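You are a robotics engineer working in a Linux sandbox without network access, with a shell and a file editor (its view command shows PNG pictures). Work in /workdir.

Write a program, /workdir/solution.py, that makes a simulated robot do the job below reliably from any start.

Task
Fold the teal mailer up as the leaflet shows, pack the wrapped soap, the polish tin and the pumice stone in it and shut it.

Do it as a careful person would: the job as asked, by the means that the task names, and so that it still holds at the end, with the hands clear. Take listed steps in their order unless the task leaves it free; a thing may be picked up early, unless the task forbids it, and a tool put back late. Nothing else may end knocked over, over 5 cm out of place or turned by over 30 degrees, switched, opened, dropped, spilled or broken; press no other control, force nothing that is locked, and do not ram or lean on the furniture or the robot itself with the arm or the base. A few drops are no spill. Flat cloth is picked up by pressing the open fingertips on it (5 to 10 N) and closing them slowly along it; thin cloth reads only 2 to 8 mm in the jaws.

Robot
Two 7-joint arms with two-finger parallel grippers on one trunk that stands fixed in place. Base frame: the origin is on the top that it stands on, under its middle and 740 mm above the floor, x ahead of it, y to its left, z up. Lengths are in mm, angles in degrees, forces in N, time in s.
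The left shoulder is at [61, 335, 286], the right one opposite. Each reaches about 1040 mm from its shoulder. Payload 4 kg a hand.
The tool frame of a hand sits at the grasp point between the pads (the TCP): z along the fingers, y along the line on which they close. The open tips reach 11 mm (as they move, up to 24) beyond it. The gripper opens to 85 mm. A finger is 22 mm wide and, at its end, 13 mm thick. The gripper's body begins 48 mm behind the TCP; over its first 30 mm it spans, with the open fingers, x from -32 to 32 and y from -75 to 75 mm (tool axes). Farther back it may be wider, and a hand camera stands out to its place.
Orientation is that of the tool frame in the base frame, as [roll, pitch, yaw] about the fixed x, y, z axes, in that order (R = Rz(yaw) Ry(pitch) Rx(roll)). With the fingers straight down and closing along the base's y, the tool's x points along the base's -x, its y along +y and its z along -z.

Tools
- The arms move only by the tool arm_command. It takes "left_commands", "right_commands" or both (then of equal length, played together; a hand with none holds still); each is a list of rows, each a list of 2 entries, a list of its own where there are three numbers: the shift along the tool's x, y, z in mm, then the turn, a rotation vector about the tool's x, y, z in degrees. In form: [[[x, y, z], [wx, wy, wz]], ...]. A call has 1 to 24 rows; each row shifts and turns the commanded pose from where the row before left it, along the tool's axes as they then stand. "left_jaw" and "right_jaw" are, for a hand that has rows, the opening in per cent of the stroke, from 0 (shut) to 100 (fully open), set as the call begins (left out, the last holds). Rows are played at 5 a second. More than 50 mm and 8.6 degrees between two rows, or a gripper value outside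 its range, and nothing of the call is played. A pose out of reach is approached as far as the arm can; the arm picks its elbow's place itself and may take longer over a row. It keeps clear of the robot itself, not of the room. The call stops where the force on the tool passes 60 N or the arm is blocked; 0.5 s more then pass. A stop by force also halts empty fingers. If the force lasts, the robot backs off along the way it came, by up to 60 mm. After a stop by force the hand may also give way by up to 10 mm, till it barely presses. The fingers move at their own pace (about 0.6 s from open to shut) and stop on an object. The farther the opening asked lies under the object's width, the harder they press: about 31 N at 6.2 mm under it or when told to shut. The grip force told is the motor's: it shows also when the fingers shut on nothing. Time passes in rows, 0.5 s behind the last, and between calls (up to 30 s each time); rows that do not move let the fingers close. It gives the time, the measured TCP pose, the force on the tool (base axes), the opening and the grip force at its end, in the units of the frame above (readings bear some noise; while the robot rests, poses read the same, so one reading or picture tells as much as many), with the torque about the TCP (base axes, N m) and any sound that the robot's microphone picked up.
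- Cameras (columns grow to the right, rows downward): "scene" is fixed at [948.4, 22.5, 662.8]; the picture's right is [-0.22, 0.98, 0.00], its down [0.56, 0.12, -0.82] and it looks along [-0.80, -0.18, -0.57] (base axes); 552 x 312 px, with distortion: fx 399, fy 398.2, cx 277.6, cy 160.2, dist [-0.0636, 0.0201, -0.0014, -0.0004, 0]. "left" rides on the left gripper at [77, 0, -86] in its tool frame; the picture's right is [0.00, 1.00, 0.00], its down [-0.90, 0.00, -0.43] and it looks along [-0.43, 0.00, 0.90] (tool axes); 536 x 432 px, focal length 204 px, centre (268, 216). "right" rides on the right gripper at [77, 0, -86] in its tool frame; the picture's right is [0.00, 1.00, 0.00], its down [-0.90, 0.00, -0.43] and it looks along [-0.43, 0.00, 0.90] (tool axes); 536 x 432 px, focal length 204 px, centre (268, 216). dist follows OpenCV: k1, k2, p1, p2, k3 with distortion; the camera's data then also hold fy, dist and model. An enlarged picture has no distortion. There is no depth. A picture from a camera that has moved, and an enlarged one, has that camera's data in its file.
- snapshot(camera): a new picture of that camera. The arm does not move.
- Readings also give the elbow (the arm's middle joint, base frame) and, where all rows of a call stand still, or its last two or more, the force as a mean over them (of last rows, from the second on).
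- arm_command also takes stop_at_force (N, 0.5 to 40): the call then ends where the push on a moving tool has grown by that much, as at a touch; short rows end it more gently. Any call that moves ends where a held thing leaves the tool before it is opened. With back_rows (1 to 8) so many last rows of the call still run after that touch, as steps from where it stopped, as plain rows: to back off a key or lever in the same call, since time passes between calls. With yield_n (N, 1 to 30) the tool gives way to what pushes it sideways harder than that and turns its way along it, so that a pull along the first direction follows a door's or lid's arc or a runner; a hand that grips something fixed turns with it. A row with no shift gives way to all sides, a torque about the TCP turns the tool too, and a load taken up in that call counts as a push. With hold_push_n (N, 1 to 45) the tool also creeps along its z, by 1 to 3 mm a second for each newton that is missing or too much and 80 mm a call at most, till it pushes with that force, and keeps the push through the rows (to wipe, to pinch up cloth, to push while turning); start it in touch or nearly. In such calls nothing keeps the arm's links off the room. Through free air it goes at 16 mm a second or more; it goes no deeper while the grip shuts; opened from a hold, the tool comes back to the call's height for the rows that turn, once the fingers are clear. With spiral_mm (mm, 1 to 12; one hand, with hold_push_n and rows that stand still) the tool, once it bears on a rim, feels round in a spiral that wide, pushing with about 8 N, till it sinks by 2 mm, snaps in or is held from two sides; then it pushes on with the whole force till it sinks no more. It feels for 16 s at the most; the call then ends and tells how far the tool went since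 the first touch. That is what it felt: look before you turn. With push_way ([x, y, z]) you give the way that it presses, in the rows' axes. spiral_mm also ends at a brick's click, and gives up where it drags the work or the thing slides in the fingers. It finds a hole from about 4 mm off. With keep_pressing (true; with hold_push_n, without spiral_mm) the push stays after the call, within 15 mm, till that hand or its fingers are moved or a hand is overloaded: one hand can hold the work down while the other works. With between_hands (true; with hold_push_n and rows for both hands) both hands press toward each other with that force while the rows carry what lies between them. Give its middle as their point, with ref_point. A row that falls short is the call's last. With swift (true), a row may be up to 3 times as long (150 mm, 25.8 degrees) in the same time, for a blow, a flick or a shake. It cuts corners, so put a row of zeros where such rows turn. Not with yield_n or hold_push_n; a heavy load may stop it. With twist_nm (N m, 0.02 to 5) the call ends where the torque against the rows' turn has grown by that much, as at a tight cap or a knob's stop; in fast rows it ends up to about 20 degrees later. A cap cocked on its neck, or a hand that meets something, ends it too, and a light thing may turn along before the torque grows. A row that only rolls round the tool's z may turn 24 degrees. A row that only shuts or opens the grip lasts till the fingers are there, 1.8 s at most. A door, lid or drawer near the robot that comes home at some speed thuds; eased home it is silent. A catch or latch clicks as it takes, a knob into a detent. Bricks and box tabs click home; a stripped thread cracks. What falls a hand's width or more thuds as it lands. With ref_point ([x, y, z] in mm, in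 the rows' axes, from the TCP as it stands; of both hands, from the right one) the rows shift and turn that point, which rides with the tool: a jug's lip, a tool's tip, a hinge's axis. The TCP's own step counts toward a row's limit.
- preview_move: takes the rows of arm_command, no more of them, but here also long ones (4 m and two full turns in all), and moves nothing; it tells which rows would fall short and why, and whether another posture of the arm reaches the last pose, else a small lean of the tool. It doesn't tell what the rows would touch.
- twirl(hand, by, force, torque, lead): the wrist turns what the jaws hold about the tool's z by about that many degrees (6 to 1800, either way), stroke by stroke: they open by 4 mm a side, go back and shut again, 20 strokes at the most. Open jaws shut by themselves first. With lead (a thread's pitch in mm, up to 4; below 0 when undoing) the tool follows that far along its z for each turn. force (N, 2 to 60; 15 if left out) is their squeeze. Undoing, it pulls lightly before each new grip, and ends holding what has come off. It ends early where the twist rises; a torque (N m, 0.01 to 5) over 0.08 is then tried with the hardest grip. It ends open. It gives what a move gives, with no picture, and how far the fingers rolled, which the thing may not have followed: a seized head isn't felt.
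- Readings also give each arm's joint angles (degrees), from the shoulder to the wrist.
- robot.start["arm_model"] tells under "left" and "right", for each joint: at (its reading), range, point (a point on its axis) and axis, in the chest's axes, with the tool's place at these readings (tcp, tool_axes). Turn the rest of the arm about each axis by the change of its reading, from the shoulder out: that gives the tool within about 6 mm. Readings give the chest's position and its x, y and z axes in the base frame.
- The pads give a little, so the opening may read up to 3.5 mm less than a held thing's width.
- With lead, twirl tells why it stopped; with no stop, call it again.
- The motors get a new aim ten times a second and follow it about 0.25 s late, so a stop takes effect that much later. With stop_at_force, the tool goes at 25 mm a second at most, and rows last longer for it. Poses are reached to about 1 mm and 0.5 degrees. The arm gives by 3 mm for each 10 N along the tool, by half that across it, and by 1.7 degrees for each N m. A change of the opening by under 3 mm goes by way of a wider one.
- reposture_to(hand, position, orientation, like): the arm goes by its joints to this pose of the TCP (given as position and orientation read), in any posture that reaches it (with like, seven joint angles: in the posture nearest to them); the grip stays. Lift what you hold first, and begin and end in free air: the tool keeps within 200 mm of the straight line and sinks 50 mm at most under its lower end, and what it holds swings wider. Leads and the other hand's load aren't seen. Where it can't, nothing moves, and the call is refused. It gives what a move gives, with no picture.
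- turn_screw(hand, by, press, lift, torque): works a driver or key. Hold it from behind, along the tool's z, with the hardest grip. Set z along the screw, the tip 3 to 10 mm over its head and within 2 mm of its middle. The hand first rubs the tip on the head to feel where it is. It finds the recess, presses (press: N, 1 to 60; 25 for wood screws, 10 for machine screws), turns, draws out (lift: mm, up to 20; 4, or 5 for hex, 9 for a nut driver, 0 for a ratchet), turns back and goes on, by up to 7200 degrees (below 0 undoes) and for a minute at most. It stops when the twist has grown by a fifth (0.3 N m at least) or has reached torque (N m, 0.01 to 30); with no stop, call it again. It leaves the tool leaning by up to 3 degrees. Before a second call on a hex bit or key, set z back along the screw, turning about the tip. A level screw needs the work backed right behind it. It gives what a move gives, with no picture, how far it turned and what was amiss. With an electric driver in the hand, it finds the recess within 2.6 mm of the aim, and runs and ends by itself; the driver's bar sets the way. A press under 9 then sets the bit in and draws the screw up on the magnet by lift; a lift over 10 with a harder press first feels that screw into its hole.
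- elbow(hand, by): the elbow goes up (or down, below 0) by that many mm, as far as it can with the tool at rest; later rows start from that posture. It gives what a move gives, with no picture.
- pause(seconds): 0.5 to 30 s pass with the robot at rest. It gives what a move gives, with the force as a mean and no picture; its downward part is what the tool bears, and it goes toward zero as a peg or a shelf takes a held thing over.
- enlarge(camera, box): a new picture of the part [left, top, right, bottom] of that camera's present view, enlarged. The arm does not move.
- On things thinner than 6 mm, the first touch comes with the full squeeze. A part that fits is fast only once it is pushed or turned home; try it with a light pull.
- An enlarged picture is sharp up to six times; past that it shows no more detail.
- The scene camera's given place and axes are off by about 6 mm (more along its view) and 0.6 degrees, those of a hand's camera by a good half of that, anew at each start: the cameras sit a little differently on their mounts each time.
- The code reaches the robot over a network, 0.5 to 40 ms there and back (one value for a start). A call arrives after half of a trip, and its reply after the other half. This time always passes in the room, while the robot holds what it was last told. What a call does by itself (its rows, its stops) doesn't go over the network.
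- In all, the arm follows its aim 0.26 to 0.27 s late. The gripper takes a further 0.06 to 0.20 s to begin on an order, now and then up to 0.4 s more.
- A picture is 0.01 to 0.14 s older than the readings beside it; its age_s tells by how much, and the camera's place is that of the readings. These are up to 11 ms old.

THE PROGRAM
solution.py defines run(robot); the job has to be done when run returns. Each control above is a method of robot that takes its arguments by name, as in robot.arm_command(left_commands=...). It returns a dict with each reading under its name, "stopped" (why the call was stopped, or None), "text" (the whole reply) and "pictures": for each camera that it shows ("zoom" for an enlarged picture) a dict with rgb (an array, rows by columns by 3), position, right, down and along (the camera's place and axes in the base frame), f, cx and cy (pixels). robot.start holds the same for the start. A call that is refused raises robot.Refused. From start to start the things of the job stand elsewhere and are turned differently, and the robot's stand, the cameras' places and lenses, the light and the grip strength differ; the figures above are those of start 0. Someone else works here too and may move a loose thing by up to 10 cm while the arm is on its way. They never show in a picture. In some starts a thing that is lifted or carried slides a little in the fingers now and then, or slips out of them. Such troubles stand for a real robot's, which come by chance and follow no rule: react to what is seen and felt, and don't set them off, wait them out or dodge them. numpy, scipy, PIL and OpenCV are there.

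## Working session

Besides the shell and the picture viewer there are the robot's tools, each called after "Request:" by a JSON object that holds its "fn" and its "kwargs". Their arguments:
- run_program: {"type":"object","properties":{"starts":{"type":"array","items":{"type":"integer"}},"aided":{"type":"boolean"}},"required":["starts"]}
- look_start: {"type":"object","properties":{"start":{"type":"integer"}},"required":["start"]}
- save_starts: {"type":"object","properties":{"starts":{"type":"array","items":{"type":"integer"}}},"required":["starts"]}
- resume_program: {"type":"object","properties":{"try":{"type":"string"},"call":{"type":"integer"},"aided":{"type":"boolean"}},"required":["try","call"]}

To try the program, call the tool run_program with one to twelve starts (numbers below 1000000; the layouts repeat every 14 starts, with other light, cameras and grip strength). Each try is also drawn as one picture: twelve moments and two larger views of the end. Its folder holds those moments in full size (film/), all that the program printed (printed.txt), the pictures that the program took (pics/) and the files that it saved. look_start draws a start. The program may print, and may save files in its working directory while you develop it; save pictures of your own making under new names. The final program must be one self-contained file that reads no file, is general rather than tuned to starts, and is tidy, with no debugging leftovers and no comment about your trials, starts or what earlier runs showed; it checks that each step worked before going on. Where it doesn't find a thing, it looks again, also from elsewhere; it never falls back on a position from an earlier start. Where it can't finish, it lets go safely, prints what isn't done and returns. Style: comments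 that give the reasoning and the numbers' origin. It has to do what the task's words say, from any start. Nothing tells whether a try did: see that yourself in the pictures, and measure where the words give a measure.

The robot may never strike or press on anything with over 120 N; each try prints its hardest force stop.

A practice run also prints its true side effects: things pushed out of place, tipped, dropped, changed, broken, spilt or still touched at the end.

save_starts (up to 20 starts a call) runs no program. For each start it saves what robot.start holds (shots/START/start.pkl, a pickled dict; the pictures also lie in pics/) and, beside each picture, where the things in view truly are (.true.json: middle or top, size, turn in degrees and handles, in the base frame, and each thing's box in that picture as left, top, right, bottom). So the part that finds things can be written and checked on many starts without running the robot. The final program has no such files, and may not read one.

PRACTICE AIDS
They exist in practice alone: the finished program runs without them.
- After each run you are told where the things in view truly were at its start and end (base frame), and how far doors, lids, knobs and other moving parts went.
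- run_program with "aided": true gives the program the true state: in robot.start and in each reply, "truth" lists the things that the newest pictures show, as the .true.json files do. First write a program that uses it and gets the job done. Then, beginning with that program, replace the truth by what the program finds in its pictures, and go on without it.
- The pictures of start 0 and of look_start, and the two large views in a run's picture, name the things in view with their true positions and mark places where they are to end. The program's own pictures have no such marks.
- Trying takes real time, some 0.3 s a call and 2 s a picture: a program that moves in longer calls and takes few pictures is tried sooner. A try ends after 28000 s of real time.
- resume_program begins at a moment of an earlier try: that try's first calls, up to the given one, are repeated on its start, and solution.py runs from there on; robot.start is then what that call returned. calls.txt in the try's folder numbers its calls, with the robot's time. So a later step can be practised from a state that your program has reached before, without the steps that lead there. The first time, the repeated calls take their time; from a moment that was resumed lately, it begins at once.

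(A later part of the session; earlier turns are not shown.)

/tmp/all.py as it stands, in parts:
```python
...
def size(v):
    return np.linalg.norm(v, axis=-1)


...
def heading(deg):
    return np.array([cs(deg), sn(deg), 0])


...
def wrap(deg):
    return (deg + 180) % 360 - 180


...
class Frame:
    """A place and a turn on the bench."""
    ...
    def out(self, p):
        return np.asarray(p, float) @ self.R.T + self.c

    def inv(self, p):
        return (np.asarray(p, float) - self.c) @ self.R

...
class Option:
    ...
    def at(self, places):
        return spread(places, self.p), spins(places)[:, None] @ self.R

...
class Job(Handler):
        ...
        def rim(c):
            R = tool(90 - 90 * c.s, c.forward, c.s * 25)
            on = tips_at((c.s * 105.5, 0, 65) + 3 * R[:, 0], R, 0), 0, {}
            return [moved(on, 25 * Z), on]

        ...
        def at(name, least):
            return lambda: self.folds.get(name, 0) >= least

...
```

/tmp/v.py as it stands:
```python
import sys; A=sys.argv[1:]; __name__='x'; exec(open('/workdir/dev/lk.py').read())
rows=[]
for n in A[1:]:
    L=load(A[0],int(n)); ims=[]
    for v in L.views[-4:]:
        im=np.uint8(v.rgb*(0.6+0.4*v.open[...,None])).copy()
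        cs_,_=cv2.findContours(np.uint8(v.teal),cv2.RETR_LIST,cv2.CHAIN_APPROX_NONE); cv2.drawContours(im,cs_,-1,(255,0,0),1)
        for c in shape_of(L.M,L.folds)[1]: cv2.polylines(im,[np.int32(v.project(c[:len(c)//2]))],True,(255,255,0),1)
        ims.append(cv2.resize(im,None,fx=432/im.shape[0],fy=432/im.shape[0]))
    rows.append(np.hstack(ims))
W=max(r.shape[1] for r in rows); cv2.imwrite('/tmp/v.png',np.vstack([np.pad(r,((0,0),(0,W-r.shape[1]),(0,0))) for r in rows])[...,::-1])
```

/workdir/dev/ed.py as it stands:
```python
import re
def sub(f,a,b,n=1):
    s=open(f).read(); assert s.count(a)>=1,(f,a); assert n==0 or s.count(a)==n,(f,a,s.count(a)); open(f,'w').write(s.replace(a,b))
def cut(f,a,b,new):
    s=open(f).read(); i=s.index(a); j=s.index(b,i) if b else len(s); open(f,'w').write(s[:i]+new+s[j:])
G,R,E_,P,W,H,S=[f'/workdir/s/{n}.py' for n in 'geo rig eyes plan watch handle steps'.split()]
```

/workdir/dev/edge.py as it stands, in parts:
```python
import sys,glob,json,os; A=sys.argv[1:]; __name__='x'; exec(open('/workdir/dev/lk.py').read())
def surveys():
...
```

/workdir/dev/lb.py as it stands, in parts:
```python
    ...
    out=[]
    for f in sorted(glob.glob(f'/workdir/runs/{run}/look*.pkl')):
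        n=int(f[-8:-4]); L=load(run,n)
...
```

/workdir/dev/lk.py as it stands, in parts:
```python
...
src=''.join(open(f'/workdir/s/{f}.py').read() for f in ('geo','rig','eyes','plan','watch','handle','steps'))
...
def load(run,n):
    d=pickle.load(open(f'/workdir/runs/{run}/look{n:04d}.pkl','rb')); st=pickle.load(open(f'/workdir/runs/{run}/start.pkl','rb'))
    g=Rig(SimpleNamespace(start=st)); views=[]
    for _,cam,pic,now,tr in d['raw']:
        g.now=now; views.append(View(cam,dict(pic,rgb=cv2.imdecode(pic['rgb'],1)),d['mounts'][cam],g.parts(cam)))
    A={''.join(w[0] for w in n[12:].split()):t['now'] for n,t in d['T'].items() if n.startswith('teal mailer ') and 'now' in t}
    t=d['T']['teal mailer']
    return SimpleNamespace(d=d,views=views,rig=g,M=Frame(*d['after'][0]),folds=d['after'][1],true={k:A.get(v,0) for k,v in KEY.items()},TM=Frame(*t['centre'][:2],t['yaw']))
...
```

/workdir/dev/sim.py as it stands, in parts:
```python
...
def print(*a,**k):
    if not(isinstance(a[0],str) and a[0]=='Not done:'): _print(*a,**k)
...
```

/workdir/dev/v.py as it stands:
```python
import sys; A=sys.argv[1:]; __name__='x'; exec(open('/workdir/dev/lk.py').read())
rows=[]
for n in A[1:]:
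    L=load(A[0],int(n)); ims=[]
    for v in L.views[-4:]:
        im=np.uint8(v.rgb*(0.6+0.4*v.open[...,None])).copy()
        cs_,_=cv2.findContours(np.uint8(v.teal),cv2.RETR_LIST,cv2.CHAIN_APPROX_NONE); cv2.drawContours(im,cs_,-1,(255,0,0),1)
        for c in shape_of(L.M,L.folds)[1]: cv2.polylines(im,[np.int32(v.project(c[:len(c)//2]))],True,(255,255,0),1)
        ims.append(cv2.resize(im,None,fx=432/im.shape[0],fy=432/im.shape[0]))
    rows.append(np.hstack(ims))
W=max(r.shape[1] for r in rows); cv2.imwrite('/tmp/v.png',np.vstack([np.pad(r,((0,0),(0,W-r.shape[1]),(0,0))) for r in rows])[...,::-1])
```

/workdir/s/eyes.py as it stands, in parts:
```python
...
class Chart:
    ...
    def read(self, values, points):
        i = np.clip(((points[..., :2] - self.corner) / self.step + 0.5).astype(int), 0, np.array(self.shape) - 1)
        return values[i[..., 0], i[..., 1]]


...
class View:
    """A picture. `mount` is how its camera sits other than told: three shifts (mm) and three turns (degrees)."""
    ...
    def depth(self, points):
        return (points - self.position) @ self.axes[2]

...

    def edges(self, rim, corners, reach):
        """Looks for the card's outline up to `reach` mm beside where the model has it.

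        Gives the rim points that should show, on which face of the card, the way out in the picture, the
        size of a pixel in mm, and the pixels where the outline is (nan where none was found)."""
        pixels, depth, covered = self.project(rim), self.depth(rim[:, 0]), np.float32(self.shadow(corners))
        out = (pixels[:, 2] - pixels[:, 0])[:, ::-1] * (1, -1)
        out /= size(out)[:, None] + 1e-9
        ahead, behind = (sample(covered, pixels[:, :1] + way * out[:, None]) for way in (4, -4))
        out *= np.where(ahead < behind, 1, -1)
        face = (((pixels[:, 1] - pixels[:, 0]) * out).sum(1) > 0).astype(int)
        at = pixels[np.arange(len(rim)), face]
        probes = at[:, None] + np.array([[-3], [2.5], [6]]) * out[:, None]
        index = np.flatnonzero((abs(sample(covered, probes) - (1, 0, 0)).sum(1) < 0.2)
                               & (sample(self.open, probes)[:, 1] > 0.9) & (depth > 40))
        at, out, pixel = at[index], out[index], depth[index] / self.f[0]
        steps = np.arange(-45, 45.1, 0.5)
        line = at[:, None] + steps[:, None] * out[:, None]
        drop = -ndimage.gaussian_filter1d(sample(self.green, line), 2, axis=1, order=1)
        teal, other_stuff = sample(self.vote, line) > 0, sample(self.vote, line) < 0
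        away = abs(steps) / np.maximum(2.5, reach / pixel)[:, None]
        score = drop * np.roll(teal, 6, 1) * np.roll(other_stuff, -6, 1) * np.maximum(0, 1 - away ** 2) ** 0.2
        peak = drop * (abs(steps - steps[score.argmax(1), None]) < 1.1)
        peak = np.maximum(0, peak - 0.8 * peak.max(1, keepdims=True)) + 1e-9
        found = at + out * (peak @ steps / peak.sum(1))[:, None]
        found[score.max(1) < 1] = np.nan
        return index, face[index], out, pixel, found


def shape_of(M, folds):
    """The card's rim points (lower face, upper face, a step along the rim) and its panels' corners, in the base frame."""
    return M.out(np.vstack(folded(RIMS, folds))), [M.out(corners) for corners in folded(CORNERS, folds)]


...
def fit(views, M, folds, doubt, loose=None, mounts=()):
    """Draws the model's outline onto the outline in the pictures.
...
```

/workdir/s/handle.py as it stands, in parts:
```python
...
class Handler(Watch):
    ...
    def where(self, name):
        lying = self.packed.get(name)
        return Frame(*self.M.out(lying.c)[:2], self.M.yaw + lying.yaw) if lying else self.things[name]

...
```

```bash
cd /workdir && cat s/plan.py
```

```text
# ----------------------------------------------------------------- planning
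# What hands and card keep clear of: its height, how much it leans away, the least margin, the margin beyond that which
# costs nothing, and the cost of coming closer than the least. The neighbours' boards are low, but rods up to 150 mm
# stand on them. Goods that are in the way can be set aside.
OBSTACLES = {
    "feet": (350, 0, 8, 25, np.inf), "mast": (900, 0, 8, 25, np.inf), "mast's foot": (95, 0, 5, 20, np.inf),
    "room": (900, 0, 5, 20, np.inf), "leaflets": (900, 0.4, 5, 20, np.inf), "boards": (35, 0, 3, 15, np.inf),
    "rods": (165, 0, 0, 25, 1.5), **{name: (18, 0, 3, 12, 1.2) for name in THINGS},
}
TOP, LEAN, LEAST, AMPLE, PRICE = np.array(list(OBSTACLES.values()), np.float32).T
LOAD = np.array([(-50, 50, -30, 30, -5, 45)])  # any of the goods in the jaws, as a box in the tool frame


def shortfall(margin, ample):
    """The cost of a margin: none if it is ample, 1 at 0, endless below."""
    return np.where(margin < 0, np.inf, np.maximum(0, 1 - margin / ample) ** 2)


def crowding(margins):
    return np.where(margins < 0, PRICE, np.minimum(PRICE / 2, 1) * np.maximum(0, 1 - margins / AMPLE) ** 2).sum(-1)


def cheapest(costs, extra):
    """The index at which a cost and its extra, which is slow to work out, are least. None if all are endless."""
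    least, best = np.inf, None
    for index in zip(*np.unravel_index(np.argsort(costs, None)[:1500], costs.shape)):
        if costs[index] >= least:
            break
        total = costs[index] + extra(*index)
        if total < least:
            least, best = total, index
    return best


def lowest(points):
    """All obstacles stand on the bench, so that only the lowest point over each spot counts."""
    return thinned(points[np.argsort(points[:, 2])], (10, 10, 1e4))


def stacked(poses):
    return np.array([p for p, _ in poses]), np.array([R for _, R in poses])


def arm_gap(a, b):
    """The distance between the middles of two arms, less their 50 mm radius. The grippers are left to hand_gap."""
    apart = size(a[..., :, None, :] - b[..., None, :, :])
    apart[..., -3:, -3:] = np.inf
    return apart.min((-1, -2)) - 100


def hand_gap(a, a_width, b, b_width):
    if size((a[0] - 80 * a[1][:, 2]) - (b[0] - 80 * b[1][:, 2])) > 290:
        return 30
    return min(gap(a, hull(a_width), skin(b, b_width)), gap(b, hull(b_width), skin(a, a_width)))


class Option:
    """One way for a hand to do a step. Each frame is a pose on the work, the opening, and the folds that it makes.

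    The first frame is in free air. `grip` names the hold that the option takes, if any."""

    def __init__(self, frames, cost=0, choice=None, grip=None):
        self.frames, self.cost, self.choice, self.grip = frames, np.full(2, 1.0) * cost, choice, grip
        self.p, self.R = stacked([frame[0] for frame in frames])

    def cloud(self):
        return lowest(np.vstack([skin(pose, width) for pose, width, _ in self.frames]))

    def at(self, places):
        return spread(places, self.p), spins(places)[:, None] @ self.R

    def poses(self, frame):
        return [frame.pose(pose) for pose, _, _ in self.frames]


def options(frames, cost, grip=lambda c: None, **choices):
    """An option for each combination of the choices; its frames, cost and grip are functions of the combination."""
    combinations = [SimpleNamespace(**dict(zip(choices, values))) for values in itertools.product(*choices.values())]
    return [Option(frames(c), cost(c), c, grip(c)) for c in combinations]


class Space:
    """What stands where, and which places, poses and paths have room."""

    def __init__(self, rig):
        self.rig, self.M, self.folds, self.things = rig, None, {}, {}
        self.grips, self.tried, self.dead_ends = dict.fromkeys(HANDS), [], []
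        self.normal, self.edge, self.bare = U, np.inf, None
        self.beside = np.full(BENCH.shape + (len(OBSTACLES),), 999, np.float32)
        plate = np.maximum(MAST_PLATE[0, 0:4:2] - BENCH.xy, BENCH.xy - MAST_PLATE[0, 1:4:2]).max(-1)
        self.mark("feet", np.min([size(BENCH.xy - s[:2]) for s in rig.shoulder.values()], 0) - 50)
        self.mark("mast", from_mast(lifted(BENCH.xy, 50)) - 22)
        self.mark("mast's foot", np.minimum(size(BENCH.xy) - 52, plate))
        # Until the bench has been looked at, the hands stay high and ahead.
        self.mark("leaflets", BENCH.xy[..., 0] - 170)
        self.mark("rods", -1)

    def mark(self, name, distance):
        self.beside[..., list(OBSTACLES).index(name)] = distance

    def note(self, name, frame):
        """Notes where one of the goods lies on the bench; None while it doesn't."""
        self.things[name] = frame
        self.mark(name, footprint(name, frame.inv(lifted(BENCH.xy, 0))) if frame else 999)

    def depth(self, points):
        """How far in from the bench's edge."""
        return self.edge - points[..., :2] @ self.normal[:2]

    def margins(self, points):
        z = np.float32(points[..., 2:])
        return np.maximum(BENCH.read(self.beside, points) + z * LEAN, z - TOP).min(-2, initial=999) - LEAST

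    def card_margins(self, places, points):
        flat, raised = (self.margins(spread(places, lowest(points[(points[:, 2] < 6) == low]))) for low in (True, False))
        flat[:, :3] = np.maximum(flat[:, :3], AMPLE[:3] / 2)  # flat card slides under the robot's feet
        return np.minimum(flat, raised)

    def cover(self, places, name):
        """From 0 to 1: how much the raised card is in the way of a hand that comes for a thing."""
        points = card(self.folds)
        raised = spread(places, lowest(points[points[:, 2] > 25]))
        return ramp(size(raised[..., :2] - self.things[name].c[:2]).min(1, initial=999), 90, 0)

    def arm(self, hand, p, R):
        return links(self.rig.shoulder[hand], p, R)

    def arm_margins(self, hand, p, R):
        """From the arm's limits, between its links and the mast, and from the sector behind its shoulder."""
        shoulder = self.rig.shoulder[hand]
        outward = np.degrees(np.arctan2((p[..., 1] - shoulder[1]) * np.sign(shoulder[1]), p[..., 0] - shoulder[0]))
        return np.stack([slack(shoulder, p, R), from_mast(self.arm(hand, p, R)).min(-1) - 78, 4 * (118 - abs(outward - 12))], -1)

    def rate(self, option, places):
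        """What an option costs each hand at each place, from the arm's limits, what stands around, and ways not found."""
        p, R = option.at(places)
        costs = np.array([shortfall(self.arm_margins(hand, p, R).min(1), 30).sum(1) for hand in HANDS])
        some = np.isfinite(costs).any(0)
        costs[:, some] += crowding(self.margins(spread(places[some], option.cloud)))
        for hand, (q, Q) in self.dead_ends:  # a degree counts like 2 mm
            costs[HANDS.index(hand)] += 2.5 * ramp(size(p[:, 0] - q) + 80 * size(size(R[:, 0] - Q)), 170, 50)
        return costs + option.cost[:, None]

    def regrasp(self, option):
        return np.array([0.25 * bool(option.grip and option.grip != self.grips[hand]) for hand in HANDS])[:, None]

    def places(self, shuffle=0):
        """Where the mailer may be brought, cheapest first, with the cost of that. The flat blank can't be turned.

        Each `shuffle` shifts the grid by another part of a step, so that a narrow gap is found at last."""
        part = shuffle * np.array([0.62, 0.41, 0.27]) % 1
        if self.folds.get("front", 0) < 45:
            places = self.M.row + table(range(-150, 151, 15), range(-150, 151, 15), [0]) + part * (15, 15, 0)
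            costs = 0.8 + self.M.off(places) / 200
        else:
            depth, along, turn = (table(range(20, 220, 13), range(-480, 481, 24), range(-90, 91, 15)) - part * (13, 24, 15)).T
            centres = np.outer(self.edge - depth, self.normal) + np.outer(along, np.cross(Z, self.normal))
            places = np.column_stack([centres[:, :2], bearing(self.normal) + 90 + turn])
            costs = 0.35 + self.M.off(places) / 700
        return places[np.argsort(costs)], np.sort(costs)

    def choose(self, works, holds, give=5, overhang=0, shared=None, spacing=np.inf, reluctance=0, shunned=(), exposed=()):
        """The cheapest place of the mailer, hand, working option and holding option.

        The hand's body may push flaps aside by `give` mm, and the floor may jut over the bench's edge by `overhang`.
        The hold lasts for the first `shared` frames; the hands should be within `spacing` of each other in u.
        Any move of the mailer costs `reluctance` more, and so does the neighbourhood of the `shunned` places.
        The card had better not cover the goods, least of all the `exposed` ones."""
        rest = card(self.folds)
        swept = [state[size(state - rest) > 4] for state in (card({**self.folds, **folds}) for _, _, folds in works[0].frames)]
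        moving, held = thinned(np.vstack(swept), 6), thinned(np.vstack([rest, *swept[:shared]]), 6)

        @functools.cache
        def fitting(option):
            """What it costs on the card itself."""
            if option in works:
                margin = give - 1.5 + min(gap(pose, hull(width)[FINGERS:], card({**self.folds, **folds}))
                                          for pose, width, folds in option.frames)
                cost = 4 - margin / 2 if -1.5 * give < margin < 0 else shortfall(margin, 5 + give)  # at need, flaps give farther
                return cost + 0.5 * self.tried.count(option.choice)
            return shortfall(gap(option.frames[-1][0], hull(option.frames[-1][1])[FINGERS:], held) - 1.5, 5)

        @functools.cache
        def together(work, hold):
            least = 30
            for pose, width, _ in sorted(work.frames[:shared], key=lambda frame: size(frame[0][0] - hold.p[-1]))[:5]:
                least = min(least, hand_gap(pose, width, *hold.frames[-1][:2])) if least > 6 else least
            return shortfall(least - 6, 20) + ((work.p[0, 0] - hold.p[-1, 0]) / spacing) ** 2

        def rated(group, places, limit):
            costs = np.full((len(group), 2, len(places)), np.inf)
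            for i, option in enumerate(group):
                if option.cost.min() < limit:
                    costs[i] = self.rate(option, places) + self.regrasp(option)
                    costs[i] += fitting(option) if costs[i].min() < limit else np.inf
            return costs

        best = SimpleNamespace(cost=np.inf)
        floor = sum(min(option.cost.min() for option in group) for group in (works, holds) if group)
        places, moves = self.places(len(shunned) + len(self.tried))
        batches = [(places[i:i + 400], moves[i:i + 400] + reluctance) for i in range(0, len(places), 400)]
        for places, base in [(self.M.row, np.zeros(1))] + batches:
            if base[0] + floor > best.cost - 0.15:
                break
            stays, support = base[0] == 0, self.depth(spread(places, CORNERS["floor"])).min(1) + overhang - 8
            base = base + shortfall(support, 14)
            base += crowding(self.card_margins(places, moving if stays else np.vstack([rest, moving])))
            base += sum(2 * ramp(place.off(places), 140, 40) for place in shunned)
            base += sum((3 if name in exposed else 0.5) * self.cover(places, name) for name in THINGS if self.things[name])
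            places, base = (values[base + floor < best.cost] for values in (places, base))
            if not len(places):
                continue
            limit = best.cost - base.min()
            work_costs, hold_costs = rated(works, places, limit) + base, 0 * base[None, None]
            if holds and work_costs.min() < best.cost:
                hold_costs = rated(holds, places, best.cost - work_costs.min())[:, ::-1]
            bounds = work_costs.min(0) + hold_costs.min(0)
            for h, i in zip(*np.unravel_index(np.argsort(bounds, None)[:40], bounds.shape)):
                if bounds[h, i] >= best.cost:
                    break
                hand, place = HANDS[h], self.M if stays else Frame(*places[i])
                if not holds:
                    work = works[work_costs[:, h, i].argmin()]
                    best = SimpleNamespace(cost=bounds[h, i], place=place, hand=hand, work=work, hold=None)
                    break
                costs = work_costs[:, h, i, None] + hold_costs[:, h, i]
                for w, k in zip(*np.unravel_index(np.argsort(costs, None)[:300], costs.shape)):
                    if costs[w, k] >= best.cost:
                        break
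                    cost = costs[w, k] + together(works[w], holds[k])
                    if cost < best.cost:
                        mine, theirs = self.arm(hand, *works[w].at(place.row)), self.arm(other(hand), *holds[k].at(place.row))
                        crossed = (theirs[0, -1, -1, 1] - mine[0, :shared, -1, 1]) * (1, -1)[h]
                        cost += shortfall(arm_gap(mine[0, :shared], theirs[0, -1]).min() - 10, 50) + max(0, crossed.max()) / 70
                    if cost < best.cost:
                        best = SimpleNamespace(cost=cost, place=place, hand=hand, work=works[w], hold=holds[k])
        if best.cost == np.inf:
            raise Failed("there is no room for it")
        best.moving = moving
        return best

    def free(self, hand, path, width, care):
        """Whether a hand gets along a path with that share of its margins. Near an end, the margins there will do."""
        rig, partner = self.rig, other(hand)
        poses = [rig.aim[hand]] + between(rig.aim[hand], path, 30, 10)
        p, R = stacked(poses)
        boxes = np.vstack([hull(width), LOAD]) if rig.loaded == hand else hull(width)
        points = np.vstack([skin_at(round(width)), *points_on(boxes[-1:])])

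        def kept(margins, ample):
            margins = np.reshape(margins, (len(p), -1))
            near = [margins[end] - 2 + np.maximum(0, size(p - p[end]) - 100)[:, None] / 4 for end in (0, -1)]
            return (margins >= np.minimum(ample * care, np.minimum(*near))).all()

        if not (kept(self.arm_margins(hand, p, R), 5) and kept(self.margins(points @ R.transpose(0, 2, 1) + p[:, None]), 12)
                and kept(arm_gap(self.arm(hand, p, R), self.arm(partner, *rig.aim[partner])), 15)
                and (rig.loaded != hand or kept(self.depth(p), 25))):
            return False
        cardboard = self.M.out(card(self.folds)) if self.M else np.zeros((0, 3))
        theirs = rig.aim[partner], rig.width(partner)
        return kept([(gap(pose, boxes, cardboard), hand_gap(pose, width, *theirs)) for pose in poses], 15)

    def ways(self, hand, goal):
        """Paths to a pose: draw back, swing round the shoulder at some height with the wrist rolling evenly, come in."""
        shoulder = self.rig.shoulder[hand]

        def raised(pose, height, backward):
            way = -pose[1][:, 2] if backward else Z
            return shifted(pose, way * max(0, height - pose[0][2]) / way[2])

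        def polar(p, R):
            return np.array([bearing(p - shoulder), size((p - shoulder)[:2]), p[2], posture(shoulder, p, R)[2], *R[:, 2]])

        def from_polar(around, far, z, roll, *down):
            p, across = shoulder * (1, 1, 0) + heading(around) * far + Z * z, unit(np.cross(V, down))
            R = np.column_stack([across, np.cross(unit(down), across), unit(down)])
            return p, R @ rot(Z, posture(shoulder, p, R)[2] - roll)

        def swing(heights, backward, bulge):
            a, b = map(raised, (self.rig.aim[hand], goal), heights, backward)
            rows = np.linspace(polar(*a), polar(*b), 7) + np.outer(sn(np.linspace(0, 180, 7)), (*bulge, 0, 0, 0, 0))
            return [a, *(from_polar(*row) for row in rows[1:-1]), b, goal]

        yield [goal]
        for bulge, height, *backward in itertools.product((0, 80, -70, 170), (130, 190, 250, 320), (1, 0), (1, 0)):
            path = swing((height, height), backward, (0, bulge, 0))
            yield from [path[:1] + path[-2:], path][bool(bulge):]
        rng = np.random.default_rng(0)  # at the limit of its reach, the arm gets round the lid by few ways only
        for _ in range(80):
            yield swing(rng.uniform(90, 300, 2), rng.integers(0, 2, 2), rng.uniform((-20, -120, 0), (20, 120, 70)))

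    def draw_near(self, hand, goal, jaws, halts=2):
        """Follows a free path to a pose, all but its last stretch. False if there is none."""
        rig, half, width = self.rig, [], jaws.get(hand, self.rig.width(hand))
        paths = (path for care in (1, 0.3) for path in self.ways(hand, goal) if self.free(hand, path, width, care))
        for path in itertools.islice(paths, 4):
            if rig.reaches(hand, path[:-1] or path):
                rig.swing(hand, path[:-1], jaws)
                return True
            half = max(half, path[:len(path) // 2], key=len)
        if not (halts and half and rig.reaches(hand, half)):
            return False
        rig.swing(hand, half, {})  # a long swing may twist the arm against a stop, unless it is straightened on the way
        return self.draw_near(hand, goal, jaws, halts - 1)

    def travel(self, hand, poses, width=None):
        """Takes a hand through free air to the first of some poses, in a posture from which it can follow the rest."""
        rig = self.rig
        up = [shifted(rig.aim[hand], Z * max(0, 270 - rig.aim[hand][0][2]))]
        if rig.flipped(hand) and self.free(hand, up, rig.width(hand), 0.3) and rig.reaches(hand, up):
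            rig.move({hand: up})
        rig.straighten(hand)
        jaws = {} if width is None else {hand: width}
        if not (self.draw_near(hand, poses[0], jaws) and rig.reaches(hand, poses)):
            self.dead_ends.append((hand, poses[0]))
            raise NoWay(f"the {hand} hand finds no way")
        rig.move({hand: poses[:1]}, jaws=jaws)
        rig.settle(hand)
        rig.straighten(hand)
        rig.trail[hand] = [poses[0]]

    def go_to_best(self, hand, places, height, costs):
        """Takes a hand, upright and at that height, to the cheapest of some places that it finds a way to."""
        upright = Option([((Z * height, tool(0)), 85, {})])
        for _ in range(4):
            totals = costs + self.rate(upright, places)[HANDS.index(hand)]
            with contextlib.suppress(NoWay):
                if totals.min() < np.inf:
                    return self.travel(hand, upright.poses(Frame(*places[totals.argmin()])))
        raise NoWay(f"the {hand} hand finds no free place")

    def make_way(self, hand, poses, room=190):
        """Parks a hand above the lid's height, clear of the poses that the other one is about to take."""
        rig, partner = self.rig, other(hand)
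        p, R = stacked([rig.aim[partner]] + between(rig.aim[partner], poses, 60, 30))
        theirs = cKDTree(np.vstack([p, *self.arm(partner, p, R)]))

        def distance(p, R):
            return theirs.query(np.concatenate([p[:, None], self.arm(hand, p, R)[:, 4:]], 1))[0].min(1)

        if distance(*stacked([rig.aim[hand]]))[0] > room and rig.aim[hand][0][2] > 240:
            return
        around, far, turn = table(range(-75, 76, 15), (370, 440, 510), (-60, 0, 60)).T
        places = np.column_stack([rig.shoulder[hand][:2] + np.column_stack([far * cs(around), far * sn(around)]), around + turn])
        p = lifted(places[:, :2], 270)
        costs = 6 * np.maximum(0, 1 - distance(p, spins(places) @ tool(0)) / (room + 70))
        costs += (size(p - rig.aim[hand][0]) + abs(wrap(places[:, 2] - bearing(rig.aim[hand][1][:, 0])))) / 900
        if self.M:  # out of the scene camera's way
            sight = cKDTree(np.linspace(self.M.c, rig.robot.start["pictures"]["scene"]["position"], 30))
            costs += 0.6 * np.maximum(0, 1 - sight.query(p + 80 * Z)[0] / 220)
        self.go_to_best(hand, places, 270, costs)
```

```bash
cd /workdir && for r in 87 92; do echo "## $r"; grep -n "FAILED" -B8 -A0 runs/090_start$r/log.txt | grep -v "swing\|elbow" | sed 's/  */ /g' | cut -c1-200; done; echo; grep "look#" runs/090_start92/log.txt | tail -22 | sed 's/  */ /g; s/share 0.00//' | cut -c1-140
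```

```text
## 87
407- look#512 [248. -49.4 104.5] dM=[-1, 0],0.5 share 0.00 l=-34/-33 0.2s
408- slid [3.9 1. 0. ] true [ 4. 1. -15.] 1
409-513 665s lay_in R[26,9,93] F[0,-1,0] w49.8 dM=[-1, 0],0.5 
410-514 668s set_down R[26,10,33] F[0,1,-1] w49.8 dM=[-1, 0],0.5 
411-515 670s set_down R[26,9,9] F[0,-1,0] w49.8 dM=[-1, 0],0.5 
412-516 671s set_down R[26,9,11] F[-1,0,0] w58.1 dM=[-1, 0],0.5 
413-517 673s lay_in R[27,10,97] F[1,0,1] w58.1 dM=[-1, 0],0.5 
414- look#519 [248. -49.4 104.5] dM=[-1, 0],0.5 share 0.00 l=-34/-33 0.4s
415:FAILED the mailer is not to be made out
## 92
424-527 713s travel L[23,8,109] F[0,0,0] w58.3 dM=[0, 0],-0.2 
425- look#529 [276.7 -21.9 90.2] dM=[-1, -1],-0.2 share 0.00 l=-29/-31 0.2s
426-530 715s push_out L[24,9,44] F[-1,0,0] w58.3 dM=[-1, -1],-0.2 
427-531 718s ease L[55,9,24] F[0,1,0] w58.3 dM=[-1, -1],-0.2 
428-532 720s push_out L[21,9,123] F[1,-1,0] w58.3 dM=[-1, -1],-0.2 
429- look#534 [276.7 -21.9 90.2] dM=[-1, -1],-0.2 share 0.00 l=-29/-31 0.3s
430:FAILED the mailer is not to be made out
--
665-823 1064s bear L[30,-39,60] F[0,0,6] w62.3 (rF[-1,0,30]) dM=[1, 1],0.4 
666-824 1065s bear L[30,-39,59] F[2,-1,8] w62.9 (rF[-3,1,30]) dM=[1, 1],0.4 
667-825 1066s shut L[29,-39,88] F[0,0,1] w62.2 (rF[-1,1,30]) dM=[1, 1],0.4 
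668-826 1068s shut L[30,-89,47] F[0,0,0] w0.0 (rF[-2,1,29]) dM=[1, 1],0.4 
669-827 1070s shut L[30,-72,46] F[0,1,0] w0.0 (rF[-2,1,30]) dM=[1, 1],0.4 
670-828 1072s shut L[29,-88,141] F[0,0,1] w0.0 (rF[-2,1,28]) dM=[1, 1],0.4 bw=86 
671-829 1074s let_go R[-108,2,96] F[0,0,0] w0.0 dM=[1, 1],0.4 
672- look#831 [278.2 -23.8 90.9] dM=[-1, -1],0.1 share 0.00 l=80/96 rlw=101/97 llw=101/97 tf=95/83 0.2s
673:FAILED it did not hold

 look#534 [276.7 -21.9 90.2] dM=[-1, -1],-0.2  l=-29/-31 0.3s
 look#576 [275.3 -23.1 90.2] dM=[0, -3],-0.2  l=-29/-31 3.1s
 look#588 [278.4 -22.8 90.5] dM=[0, 0],-0.5  l=-31/-31 0.2s
 look#593 [278.3 -22.8 90.8] dM=[0, 0],-0.8  l=-31/-31 0.2s
 look#628 [277.3 -23.6 90.4] dM=[1, -1],-0.4  l=-28/-31 0.1s
 look#635 [277.5 -24.6 90.3] dM=[1, -1],-0.3  l=-28/-31 0.2s
 look#651 [276.3 -24.4 90.3] dM=[0, -2],-0.3  l=-27/-31 0.2s
 look#656 [275.9 -24.4 90.3] dM=[0, -2],-0.3  l=-27/-31 0.2s
 look#693 [277.3 -24.3 90.2] dM=[0, -1],-0.2  l=-28/-31 0.2s
 look#700 [277.4 -24.5 90.2] dM=[1, -1],-0.2  l=-28/-31 0.1s
 look#708 [277.3 -24.8 90.3] dM=[1, -1],-0.3  l=-28/-31 0.2s
 look#720 [278.8 -26.5 90.3] dM=[0, 1],-0.3  l=-32/-31 0.1s
 look#728 [273.5 -25.7 90.9] dM=[0, -4],0.1  l=-10/-12 rlw=97/97 0.2s
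 look#746 [277.6 -26. 90.7] dM=[0, 0],-0.7  l=-11/-12 rlw=98/97 0.2s
 look#759 [279.6 -25.9 90.6] dM=[0, 1],0.4  l=-11/-11 rlw=100/97 0.2s
 look#767 [275. -25.2 89.9] dM=[0, -4],0.1  l=-11/-28 rlw=100/97 llw=97/97 0.2s
 look#778 [280.3 -26.1 90.3] dM=[1, 1],-0.3  l=-13/-12 rlw=102/97 llw=98/97 0.2s
 look#787 [280.8 -26.3 90.1] dM=[0, 2],-0.1  l=-21/-21 rlw=103/97 llw=100/97 tf=51/51 0.2s
 look#806 [280.4 -25.8 90.5] dM=[1, 1],0.5  l=-21/-20 rlw=102/97 llw=100/97 tf=54/51 0.2s
 look#817 [280.4 -25.6 90.6] dM=[1, 1],0.4  l=-23/-20 rlw=101/97 llw=101/97 tf=58/51 0.2s
 look#831 [278.2 -23.8 90.9] dM=[-1, -1],0.1  l=80/96 rlw=101/97 llw=101/97 tf=95/83 0.2s
 look#878 [277.1 -24.8 91.1] dM=[0, -2],-0.1  l=96/96 rlw=101/97 llw=101/97 tf=95/83 2.6s
```

```bash
cd /workdir && python3 dev/v.py 090_start92 534 831 && cp /tmp/v.png /tmp/v1.png && python3 dev/v.py 090_start87 519 && python3 -c "
import cv2,numpy as np
a,b=cv2.imread('/tmp/v1.png'),cv2.imread('/tmp/v.png'); cv2.imwrite('/tmp/v.png',np.vstack([a,b]))"
```

```text
(no output)
```

View /tmp/v.png

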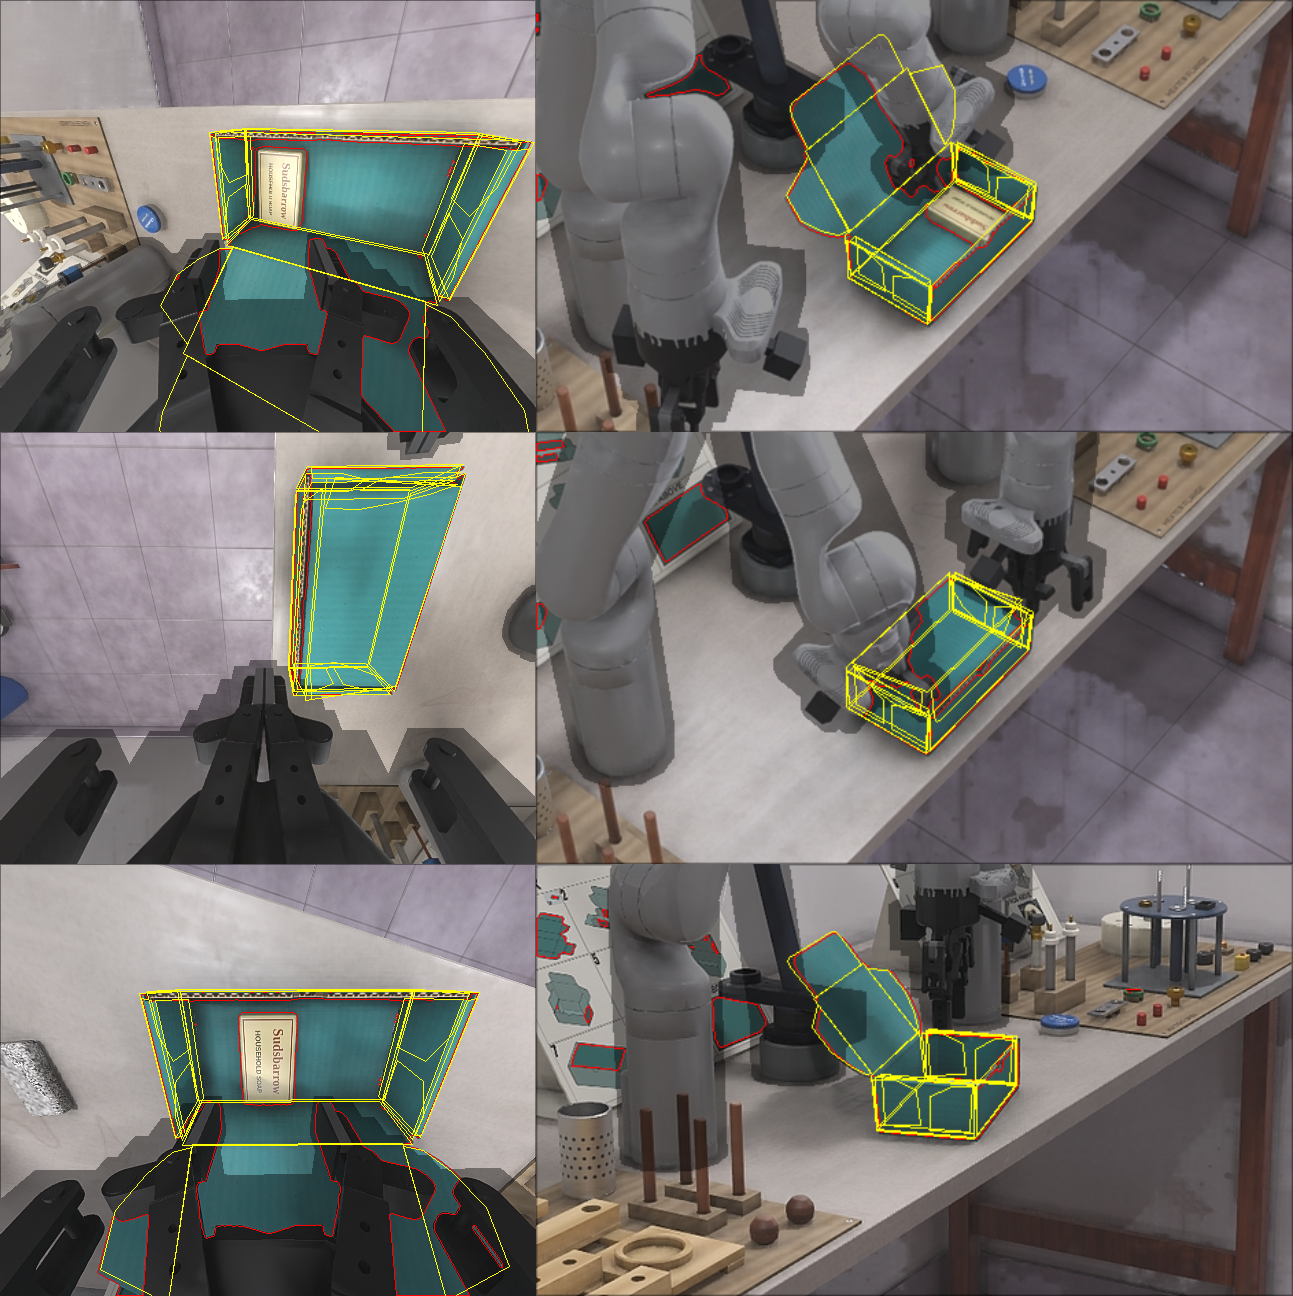

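```bash
cd /workdir && cat > dev/face.py <<'EOF'
import sys,glob,os; A=sys.argv[1:]; __name__='x'; exec(open('/workdir/dev/lk.py').read())
import inspect
base=src[src.index('    def edges('):src.index('def shape_of')]
def variant(kind):
    s=base
    if kind=='vis': s=s.replace("face = (((pixels[:, 1] - pixels[:, 0]) * out).sum(1) > 0).astype(int)\n        at = pixels[np.arange(len(rim)), face]",
        "face = (((pixels[:, 1] - pixels[:, 0]) * out).sum(1) > 0).astype(int)\n        at = pixels[np.arange(len(rim)), face]\n        vis = (((rim[:, 1] - rim[:, 0]) * (self.position - rim[:, 0])).sum(1) > 0).astype(int)").replace("at, out, pixel = at[index], out[index],","face = vis; at = pixels[np.arange(len(rim)), face]\n        at, out, pixel = at[index], out[index],")
    if kind=='near': s=s.replace("face = (((pixels[:, 1] - pixels[:, 0]) * out).sum(1) > 0).astype(int)\n        at = pixels[np.arange(len(rim)), face]",
        "face = (((pixels[:, 1] - pixels[:, 0]) * out).sum(1) > 0).astype(int)\n        at = pixels[np.arange(len(rim)), face]\n        vis = (((rim[:, 1] - rim[:, 0]) * (self.position - rim[:, 0])).sum(1) > 0).astype(int)").replace("at, out, pixel = at[index], out[index],","face = np.where(abs(((pixels[:, 1] - pixels[:, 0]) * out).sum(1)) > 3, vis, face); at = pixels[np.arange(len(rim)), face]\n        at, out, pixel = at[index], out[index],")
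    ns={}; exec('class X:\n'+s,globals(),ns); return ns['X'].edges
VAR={k:variant(k) for k in('out','vis','near')}
rows=[]
for run in A:
    for f in sorted(glob.glob(f'/workdir/runs/{run}/look*.pkl')):
        n=int(f[-8:-4]); L=load(run,n)
        if len(L.views)>3 or not L.views: continue
        locked=L.d['before'][2]; folds=L.folds; stage=0 if folds.get('front',0)<45 else 1 if not locked else 2 if len(locked)<10 else 3 if ('wing',1) not in folds or folds['wing',1]<45 else 4
        r=[stage]
        for k,fn in VAR.items():
            View.edges=fn; M,fo,sh=fit(L.views,L.M,folds,4,{m:4 for m in folds if m not in locked})
            d=M.inv(L.TM.c); r+=[d[0],d[1],wrap(L.TM.yaw-M.yaw),sh]
        rows.append(r)
pickle.dump(np.array(rows),open(f'/tmp/face_{A[0]}.pkl','wb'))
EOF
export OMP_NUM_THREADS=1; (python3 dev/face.py 090_start87 090_start88 090_start89 090_start86 & python3 dev/face.py 090_start90 090_start92 090_start94; wait); python3 - <<'EOF'
import pickle,numpy as np,glob
r=np.vstack([pickle.load(open(f,'rb')) for f in glob.glob('/tmp/face_*.pkl')]); np.set_printoptions(precision=2,suppress=True,linewidth=200)
r=r[abs(r[:,1:3]).max(1)<12]
for st in range(5):
    x=r[r[:,0]==st]; print('stage',st,len(x))
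    for i,k in enumerate(('out','vis','near')):
        y=x[:,1+4*i:5+4*i]; print('  ',k,'mean',y[:,:3].mean(0),'sd',y[:,:3].std(0),'share min/5%/med',np.percentile(y[:,3],(0,5,50)))
EOF
```

```text
stage 0 43
   out mean [ 0.1   0.22 -0.22] sd [1.03 1.01 0.39] share min/5%/med [0.65 0.77 0.93]
   vis mean [ 0.31  0.78 -0.22] sd [1.98 1.05 0.44] share min/5%/med [0.47 0.55 0.9 ]
   near mean [ 0.09  0.22 -0.22] sd [1.04 1.   0.39] share min/5%/med [0.65 0.77 0.93]
stage 1 192
   out mean [ 0.14  0.24 -0.06] sd [1.11 1.42 0.51] share min/5%/med [0.55 0.71 0.9 ]
   vis mean [ 0.2   0.7  -0.04] sd [1.51 1.56 0.53] share min/5%/med [0.46 0.57 0.88]
   near mean [ 0.13  0.24 -0.07] sd [1.07 1.43 0.51] share min/5%/med [0.54 0.72 0.9 ]
stage 2 68
   out mean [ 0.66 -0.51  0.07] sd [1.11 1.36 0.53] share min/5%/med [0.52 0.73 0.9 ]
   vis mean [ 1.06 -0.13  0.13] sd [1.32 1.42 0.49] share min/5%/med [0.6  0.66 0.87]
   near mean [ 0.6  -0.47  0.09] sd [1.04 1.29 0.51] share min/5%/med [0.58 0.72 0.91]
stage 3 94
   out mean [ 0.14 -1.2   0.05] sd [0.75 1.68 0.63] share min/5%/med [0.46 0.6  0.85]
   vis mean [ 0.22 -1.02  0.16] sd [0.76 1.6  0.6 ] share min/5%/med [0.49 0.53 0.8 ]
   near mean [ 0.14 -1.05  0.02] sd [0.62 1.55 0.64] share min/5%/med [0.53 0.65 0.85]
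stage 4 80
   out mean [ 0.01 -0.76 -0.05] sd [1.28 2.39 0.68] share min/5%/med [0.58 0.66 0.83]
   vis mean [ 0.13 -0.52  0.05] sd [1.36 2.09 0.79] share min/5%/med [0.5  0.62 0.83]
   near mean [ 0.05 -0.7   0.01] sd [1.18 2.19 0.7 ] share min/5%/med [0.6  0.66 0.83]
```

```bash
cd /workdir && python3 - <<'EOF'
s=open('dev/face.py').read()
s=s.replace("if kind=='near':","if kind[0]=='n':").replace("> 3, vis, face)","> \"+kind[1:]+\", vis, face)").replace("('out','vis','near')","('n1.5','n2.2','n3')")
s=s.replace("        rows.append(r)","        a=np.random.uniform(0,360); M=Frame(*(L.M.c+heading(a)*np.random.uniform(20,90))[:2],L.M.yaw); M,fo,sh=fit(L.views,M,folds,4,{m:4 for m in folds if m not in locked}); r+=[size(M.inv(L.TM.c)[:2]),sh]\n        rows.append(r)")
open('dev/face.py','w').write(s)
EOF
export OMP_NUM_THREADS=1; (python3 dev/face.py 090_start87 090_start88 090_start89 090_start86 & python3 dev/face.py 090_start90 090_start92 090_start94; wait); python3 - <<'EOF'
import pickle,numpy as np,glob
r=np.vstack([pickle.load(open(f,'rb')) for f in glob.glob('/tmp/face_*.pkl')]); np.set_printoptions(precision=2,suppress=True,linewidth=200)
r=r[abs(r[:,1:3]).max(1)<12]
for st in range(5):
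    x=r[r[:,0]==st]; print('stage',st,len(x),'stale share med/95/max',np.percentile(x[x[:,-2]>10,-1],(50,95,100)))
    for i,k in enumerate(('1.5','2.2','3')):
        y=x[:,1+4*i:5+4*i]; print('  ',k,'mean',y[:,:3].mean(0),'sd',y[:,:3].std(0),'share min/5%/med',np.percentile(y[:,3],(0,5,50)))
EOF
```

```text
stage 0 43 stale share med/95/max [0.06 0.28 0.31]
   1.5 mean [ 0.18  0.51 -0.22] sd [1.08 1.02 0.43] share min/5%/med [0.47 0.55 0.93]
   2.2 mean [ 0.11  0.26 -0.21] sd [1.03 0.98 0.39] share min/5%/med [0.64 0.78 0.93]
   3 mean [ 0.09  0.22 -0.22] sd [1.04 1.   0.39] share min/5%/med [0.65 0.77 0.93]
stage 1 192 stale share med/95/max [0.08 0.5  0.66]
   1.5 mean [ 0.1   0.41 -0.05] sd [1.17 1.48 0.52] share min/5%/med [0.49 0.6  0.91]
   2.2 mean [ 0.11  0.24 -0.06] sd [1.09 1.43 0.51] share min/5%/med [0.55 0.72 0.9 ]
   3 mean [ 0.13  0.24 -0.07] sd [1.07 1.43 0.51] share min/5%/med [0.54 0.72 0.9 ]
stage 2 68 stale share med/95/max [0.21 0.56 0.67]
   1.5 mean [ 0.84 -0.35  0.11] sd [1.21 1.32 0.48] share min/5%/med [0.61 0.69 0.9 ]
   2.2 mean [ 0.59 -0.47  0.09] sd [1.03 1.3  0.5 ] share min/5%/med [0.57 0.72 0.9 ]
   3 mean [ 0.6  -0.47  0.09] sd [1.04 1.29 0.51] share min/5%/med [0.58 0.72 0.91]
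stage 3 94 stale share med/95/max [0.18 0.34 0.49]
   1.5 mean [ 0.15 -1.01  0.16] sd [0.67 1.54 0.56] share min/5%/med [0.49 0.56 0.85]
   2.2 mean [ 0.15 -0.99  0.03] sd [0.64 1.42 0.66] share min/5%/med [0.53 0.62 0.85]
   3 mean [ 0.14 -1.05  0.02] sd [0.62 1.55 0.64] share min/5%/med [0.53 0.65 0.85]
stage 4 80 stale share med/95/max [0.1  0.35 0.56]
   1.5 mean [ 0.1  -0.5   0.03] sd [1.32 2.1  0.79] share min/5%/med [0.46 0.63 0.83]
   2.2 mean [ 0.07 -0.59  0.05] sd [1.25 2.04 0.72] share min/5%/med [0.61 0.65 0.84]
   3 mean [ 0.05 -0.7   0.01] sd [1.18 2.19 0.7 ] share min/5%/med [0.6  0.66 0.83]
```

```bash
cd /workdir && python3 - <<'EOF'
exec(open('dev/ed.py').read())
sub(E_,'''        face = (((pixels[:, 1] - pixels[:, 0]) * out).sum(1) > 0).astype(int)
        at = pixels[np.arange(len(rim)), face]
        probes = at[:, None] + np.array([[-3], [2.5], [6]]) * out[:, None]
''','''        thick, points = ((pixels[:, 1] - pixels[:, 0]) * out).sum(1), np.arange(len(rim))
        probes = pixels[points, 1 * (thick > 0), None] + np.array([[-3], [2.5], [6]]) * out[:, None]
''')
sub(E_,'''        at, out, pixel = at[index], out[index], depth[index] / self.f[0]
''','''        # From near by, the cut edge shows its bare flutes, and the teal ends at the face that is turned to the camera.
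        face = 1 * (np.where(abs(thick) > 2.5, ((rim[:, 1] - rim[:, 0]) * (self.position - rim[:, 0])).sum(1), thick) > 0)
        at, out, pixel = pixels[points, face][index], out[index], depth[index] / self.f[0]
''')
EOF
python3 - <<'EOF'
import sys; sys.argv=['x']; __name__='x'; exec(open('/workdir/dev/lk.py').read())
for run,n in(('090_start92',534),('090_start87',519),('090_start92',831)):
    L=load(run,n); print(fit(L.views,L.M,L.folds,4,{m:4 for m in L.folds if m not in L.d['before'][2]})[2])
EOF
for r in 090_start94 087_start70; do grep -n "FAILED" -B9 -A0 runs/$r/log.txt | grep -v "swing\|elbow" | sed 's/  */ /g' | cut -c1-170 | head -10; done
```

```text
0.5148247978436657
0.5326876513317191
0.8746438746438746
50-80 75s fold_front (lF[9,-1,45]) R[-38,-98,4] F[0,0,3] w48.5 dM=[-2, 0],-0.4 
51-81 76s bite (lF[8,-2,45]) R[-38,-98,4] F[-2,1,2] w48.5 lean[0.2 6.6] dM=[-2, 0],-0.4 
52-82 77s bear (lF[9,-1,44]) R[-38,-98,4] F[1,0,2] w48.5 dM=[-2, 0],-0.4 
53-83 78s bear (lF[9,-1,44]) R[-38,-99,4] F[-1,0,5] w48.5 dM=[-2, 0],-0.4 
54-84 80s bite (lF[8,-2,45]) R[-38,-92,3] F[-1,-7,1] w49.3 lean[0.4 6. ] dM=[-2, 0],-0.4 
55-85 81s bite (lF[9,-1,44]) R[-38,-92,4] F[-4,-13,3] w50.1 lean[0.5 5.9] OFF[2, -8, 5] dM=[-2, 0],-0.4 
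56-86 82s bite (lF[8,-1,45]) R[-38,-91,4] F[-3,-16,2] w50.1 lean[0.4 6. ] OFF[2, -11, 6] dM=[-2, 0],-0.4 
57-87 84s bite (lF[7,-1,44]) R[-38,-91,4] F[-4,-16,4] w50.4 lean[0.3 6.1] OFF[2, -12, 7] dM=[-2, 1],-0.4 
58-88 85s bite R[-38,-90,4] F[0,0,3] w48.3 lean[0.3 5.5] dM=[-2, 2],-0.4 STOP stopped in row 3 (left hand): the force on the tool passed its limit at 60 N (the readings a
59:FAILED stopped in row 3 (left hand): the force on the tool passed its limit at 60 N (the readings are from after the stop); the commanded pose is now the measured one
33-57 68s travel L[0,0,47] F[0,-1,0] w0.0 dM=[0, 0],0.3 
34- look#60 [ 136.8 -167.6 47.8] dM=[-2, 1],0.2 share 0.00 0.1s
35-61 71s take L[0,1,17] F[0,0,0] w0.0 dM=[-2, 1],0.2 
36-62 72s take L[-1,1,3] F[0,0,1] w0.0 dM=[-2, 1],0.2 
37-63 72s bear L[-1,1,3] F[2,4,14] w0.0 dM=[-2, 1],0.2 
38-64 73s bear L[-1,1,2] F[4,6,20] w0.0 dM=[-2, 1],0.2 
39-65 74s bear L[-1,1,2] F[3,6,24] w0.0 dM=[-2, 1],0.2 
40-66 77s bring L[-9,-60,3] F[1,0,0] w0.0 dM=[-8, -43],0.2 STOP stopped in row 11 (left hand): the force on the tool passed its limit at 60 N (the readings are from after
41:FAILED stopped in row 11 (left hand): the force on the tool passed its limit at 60 N (the readings are from after the stop); the commanded pose is now the measured one
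--
```

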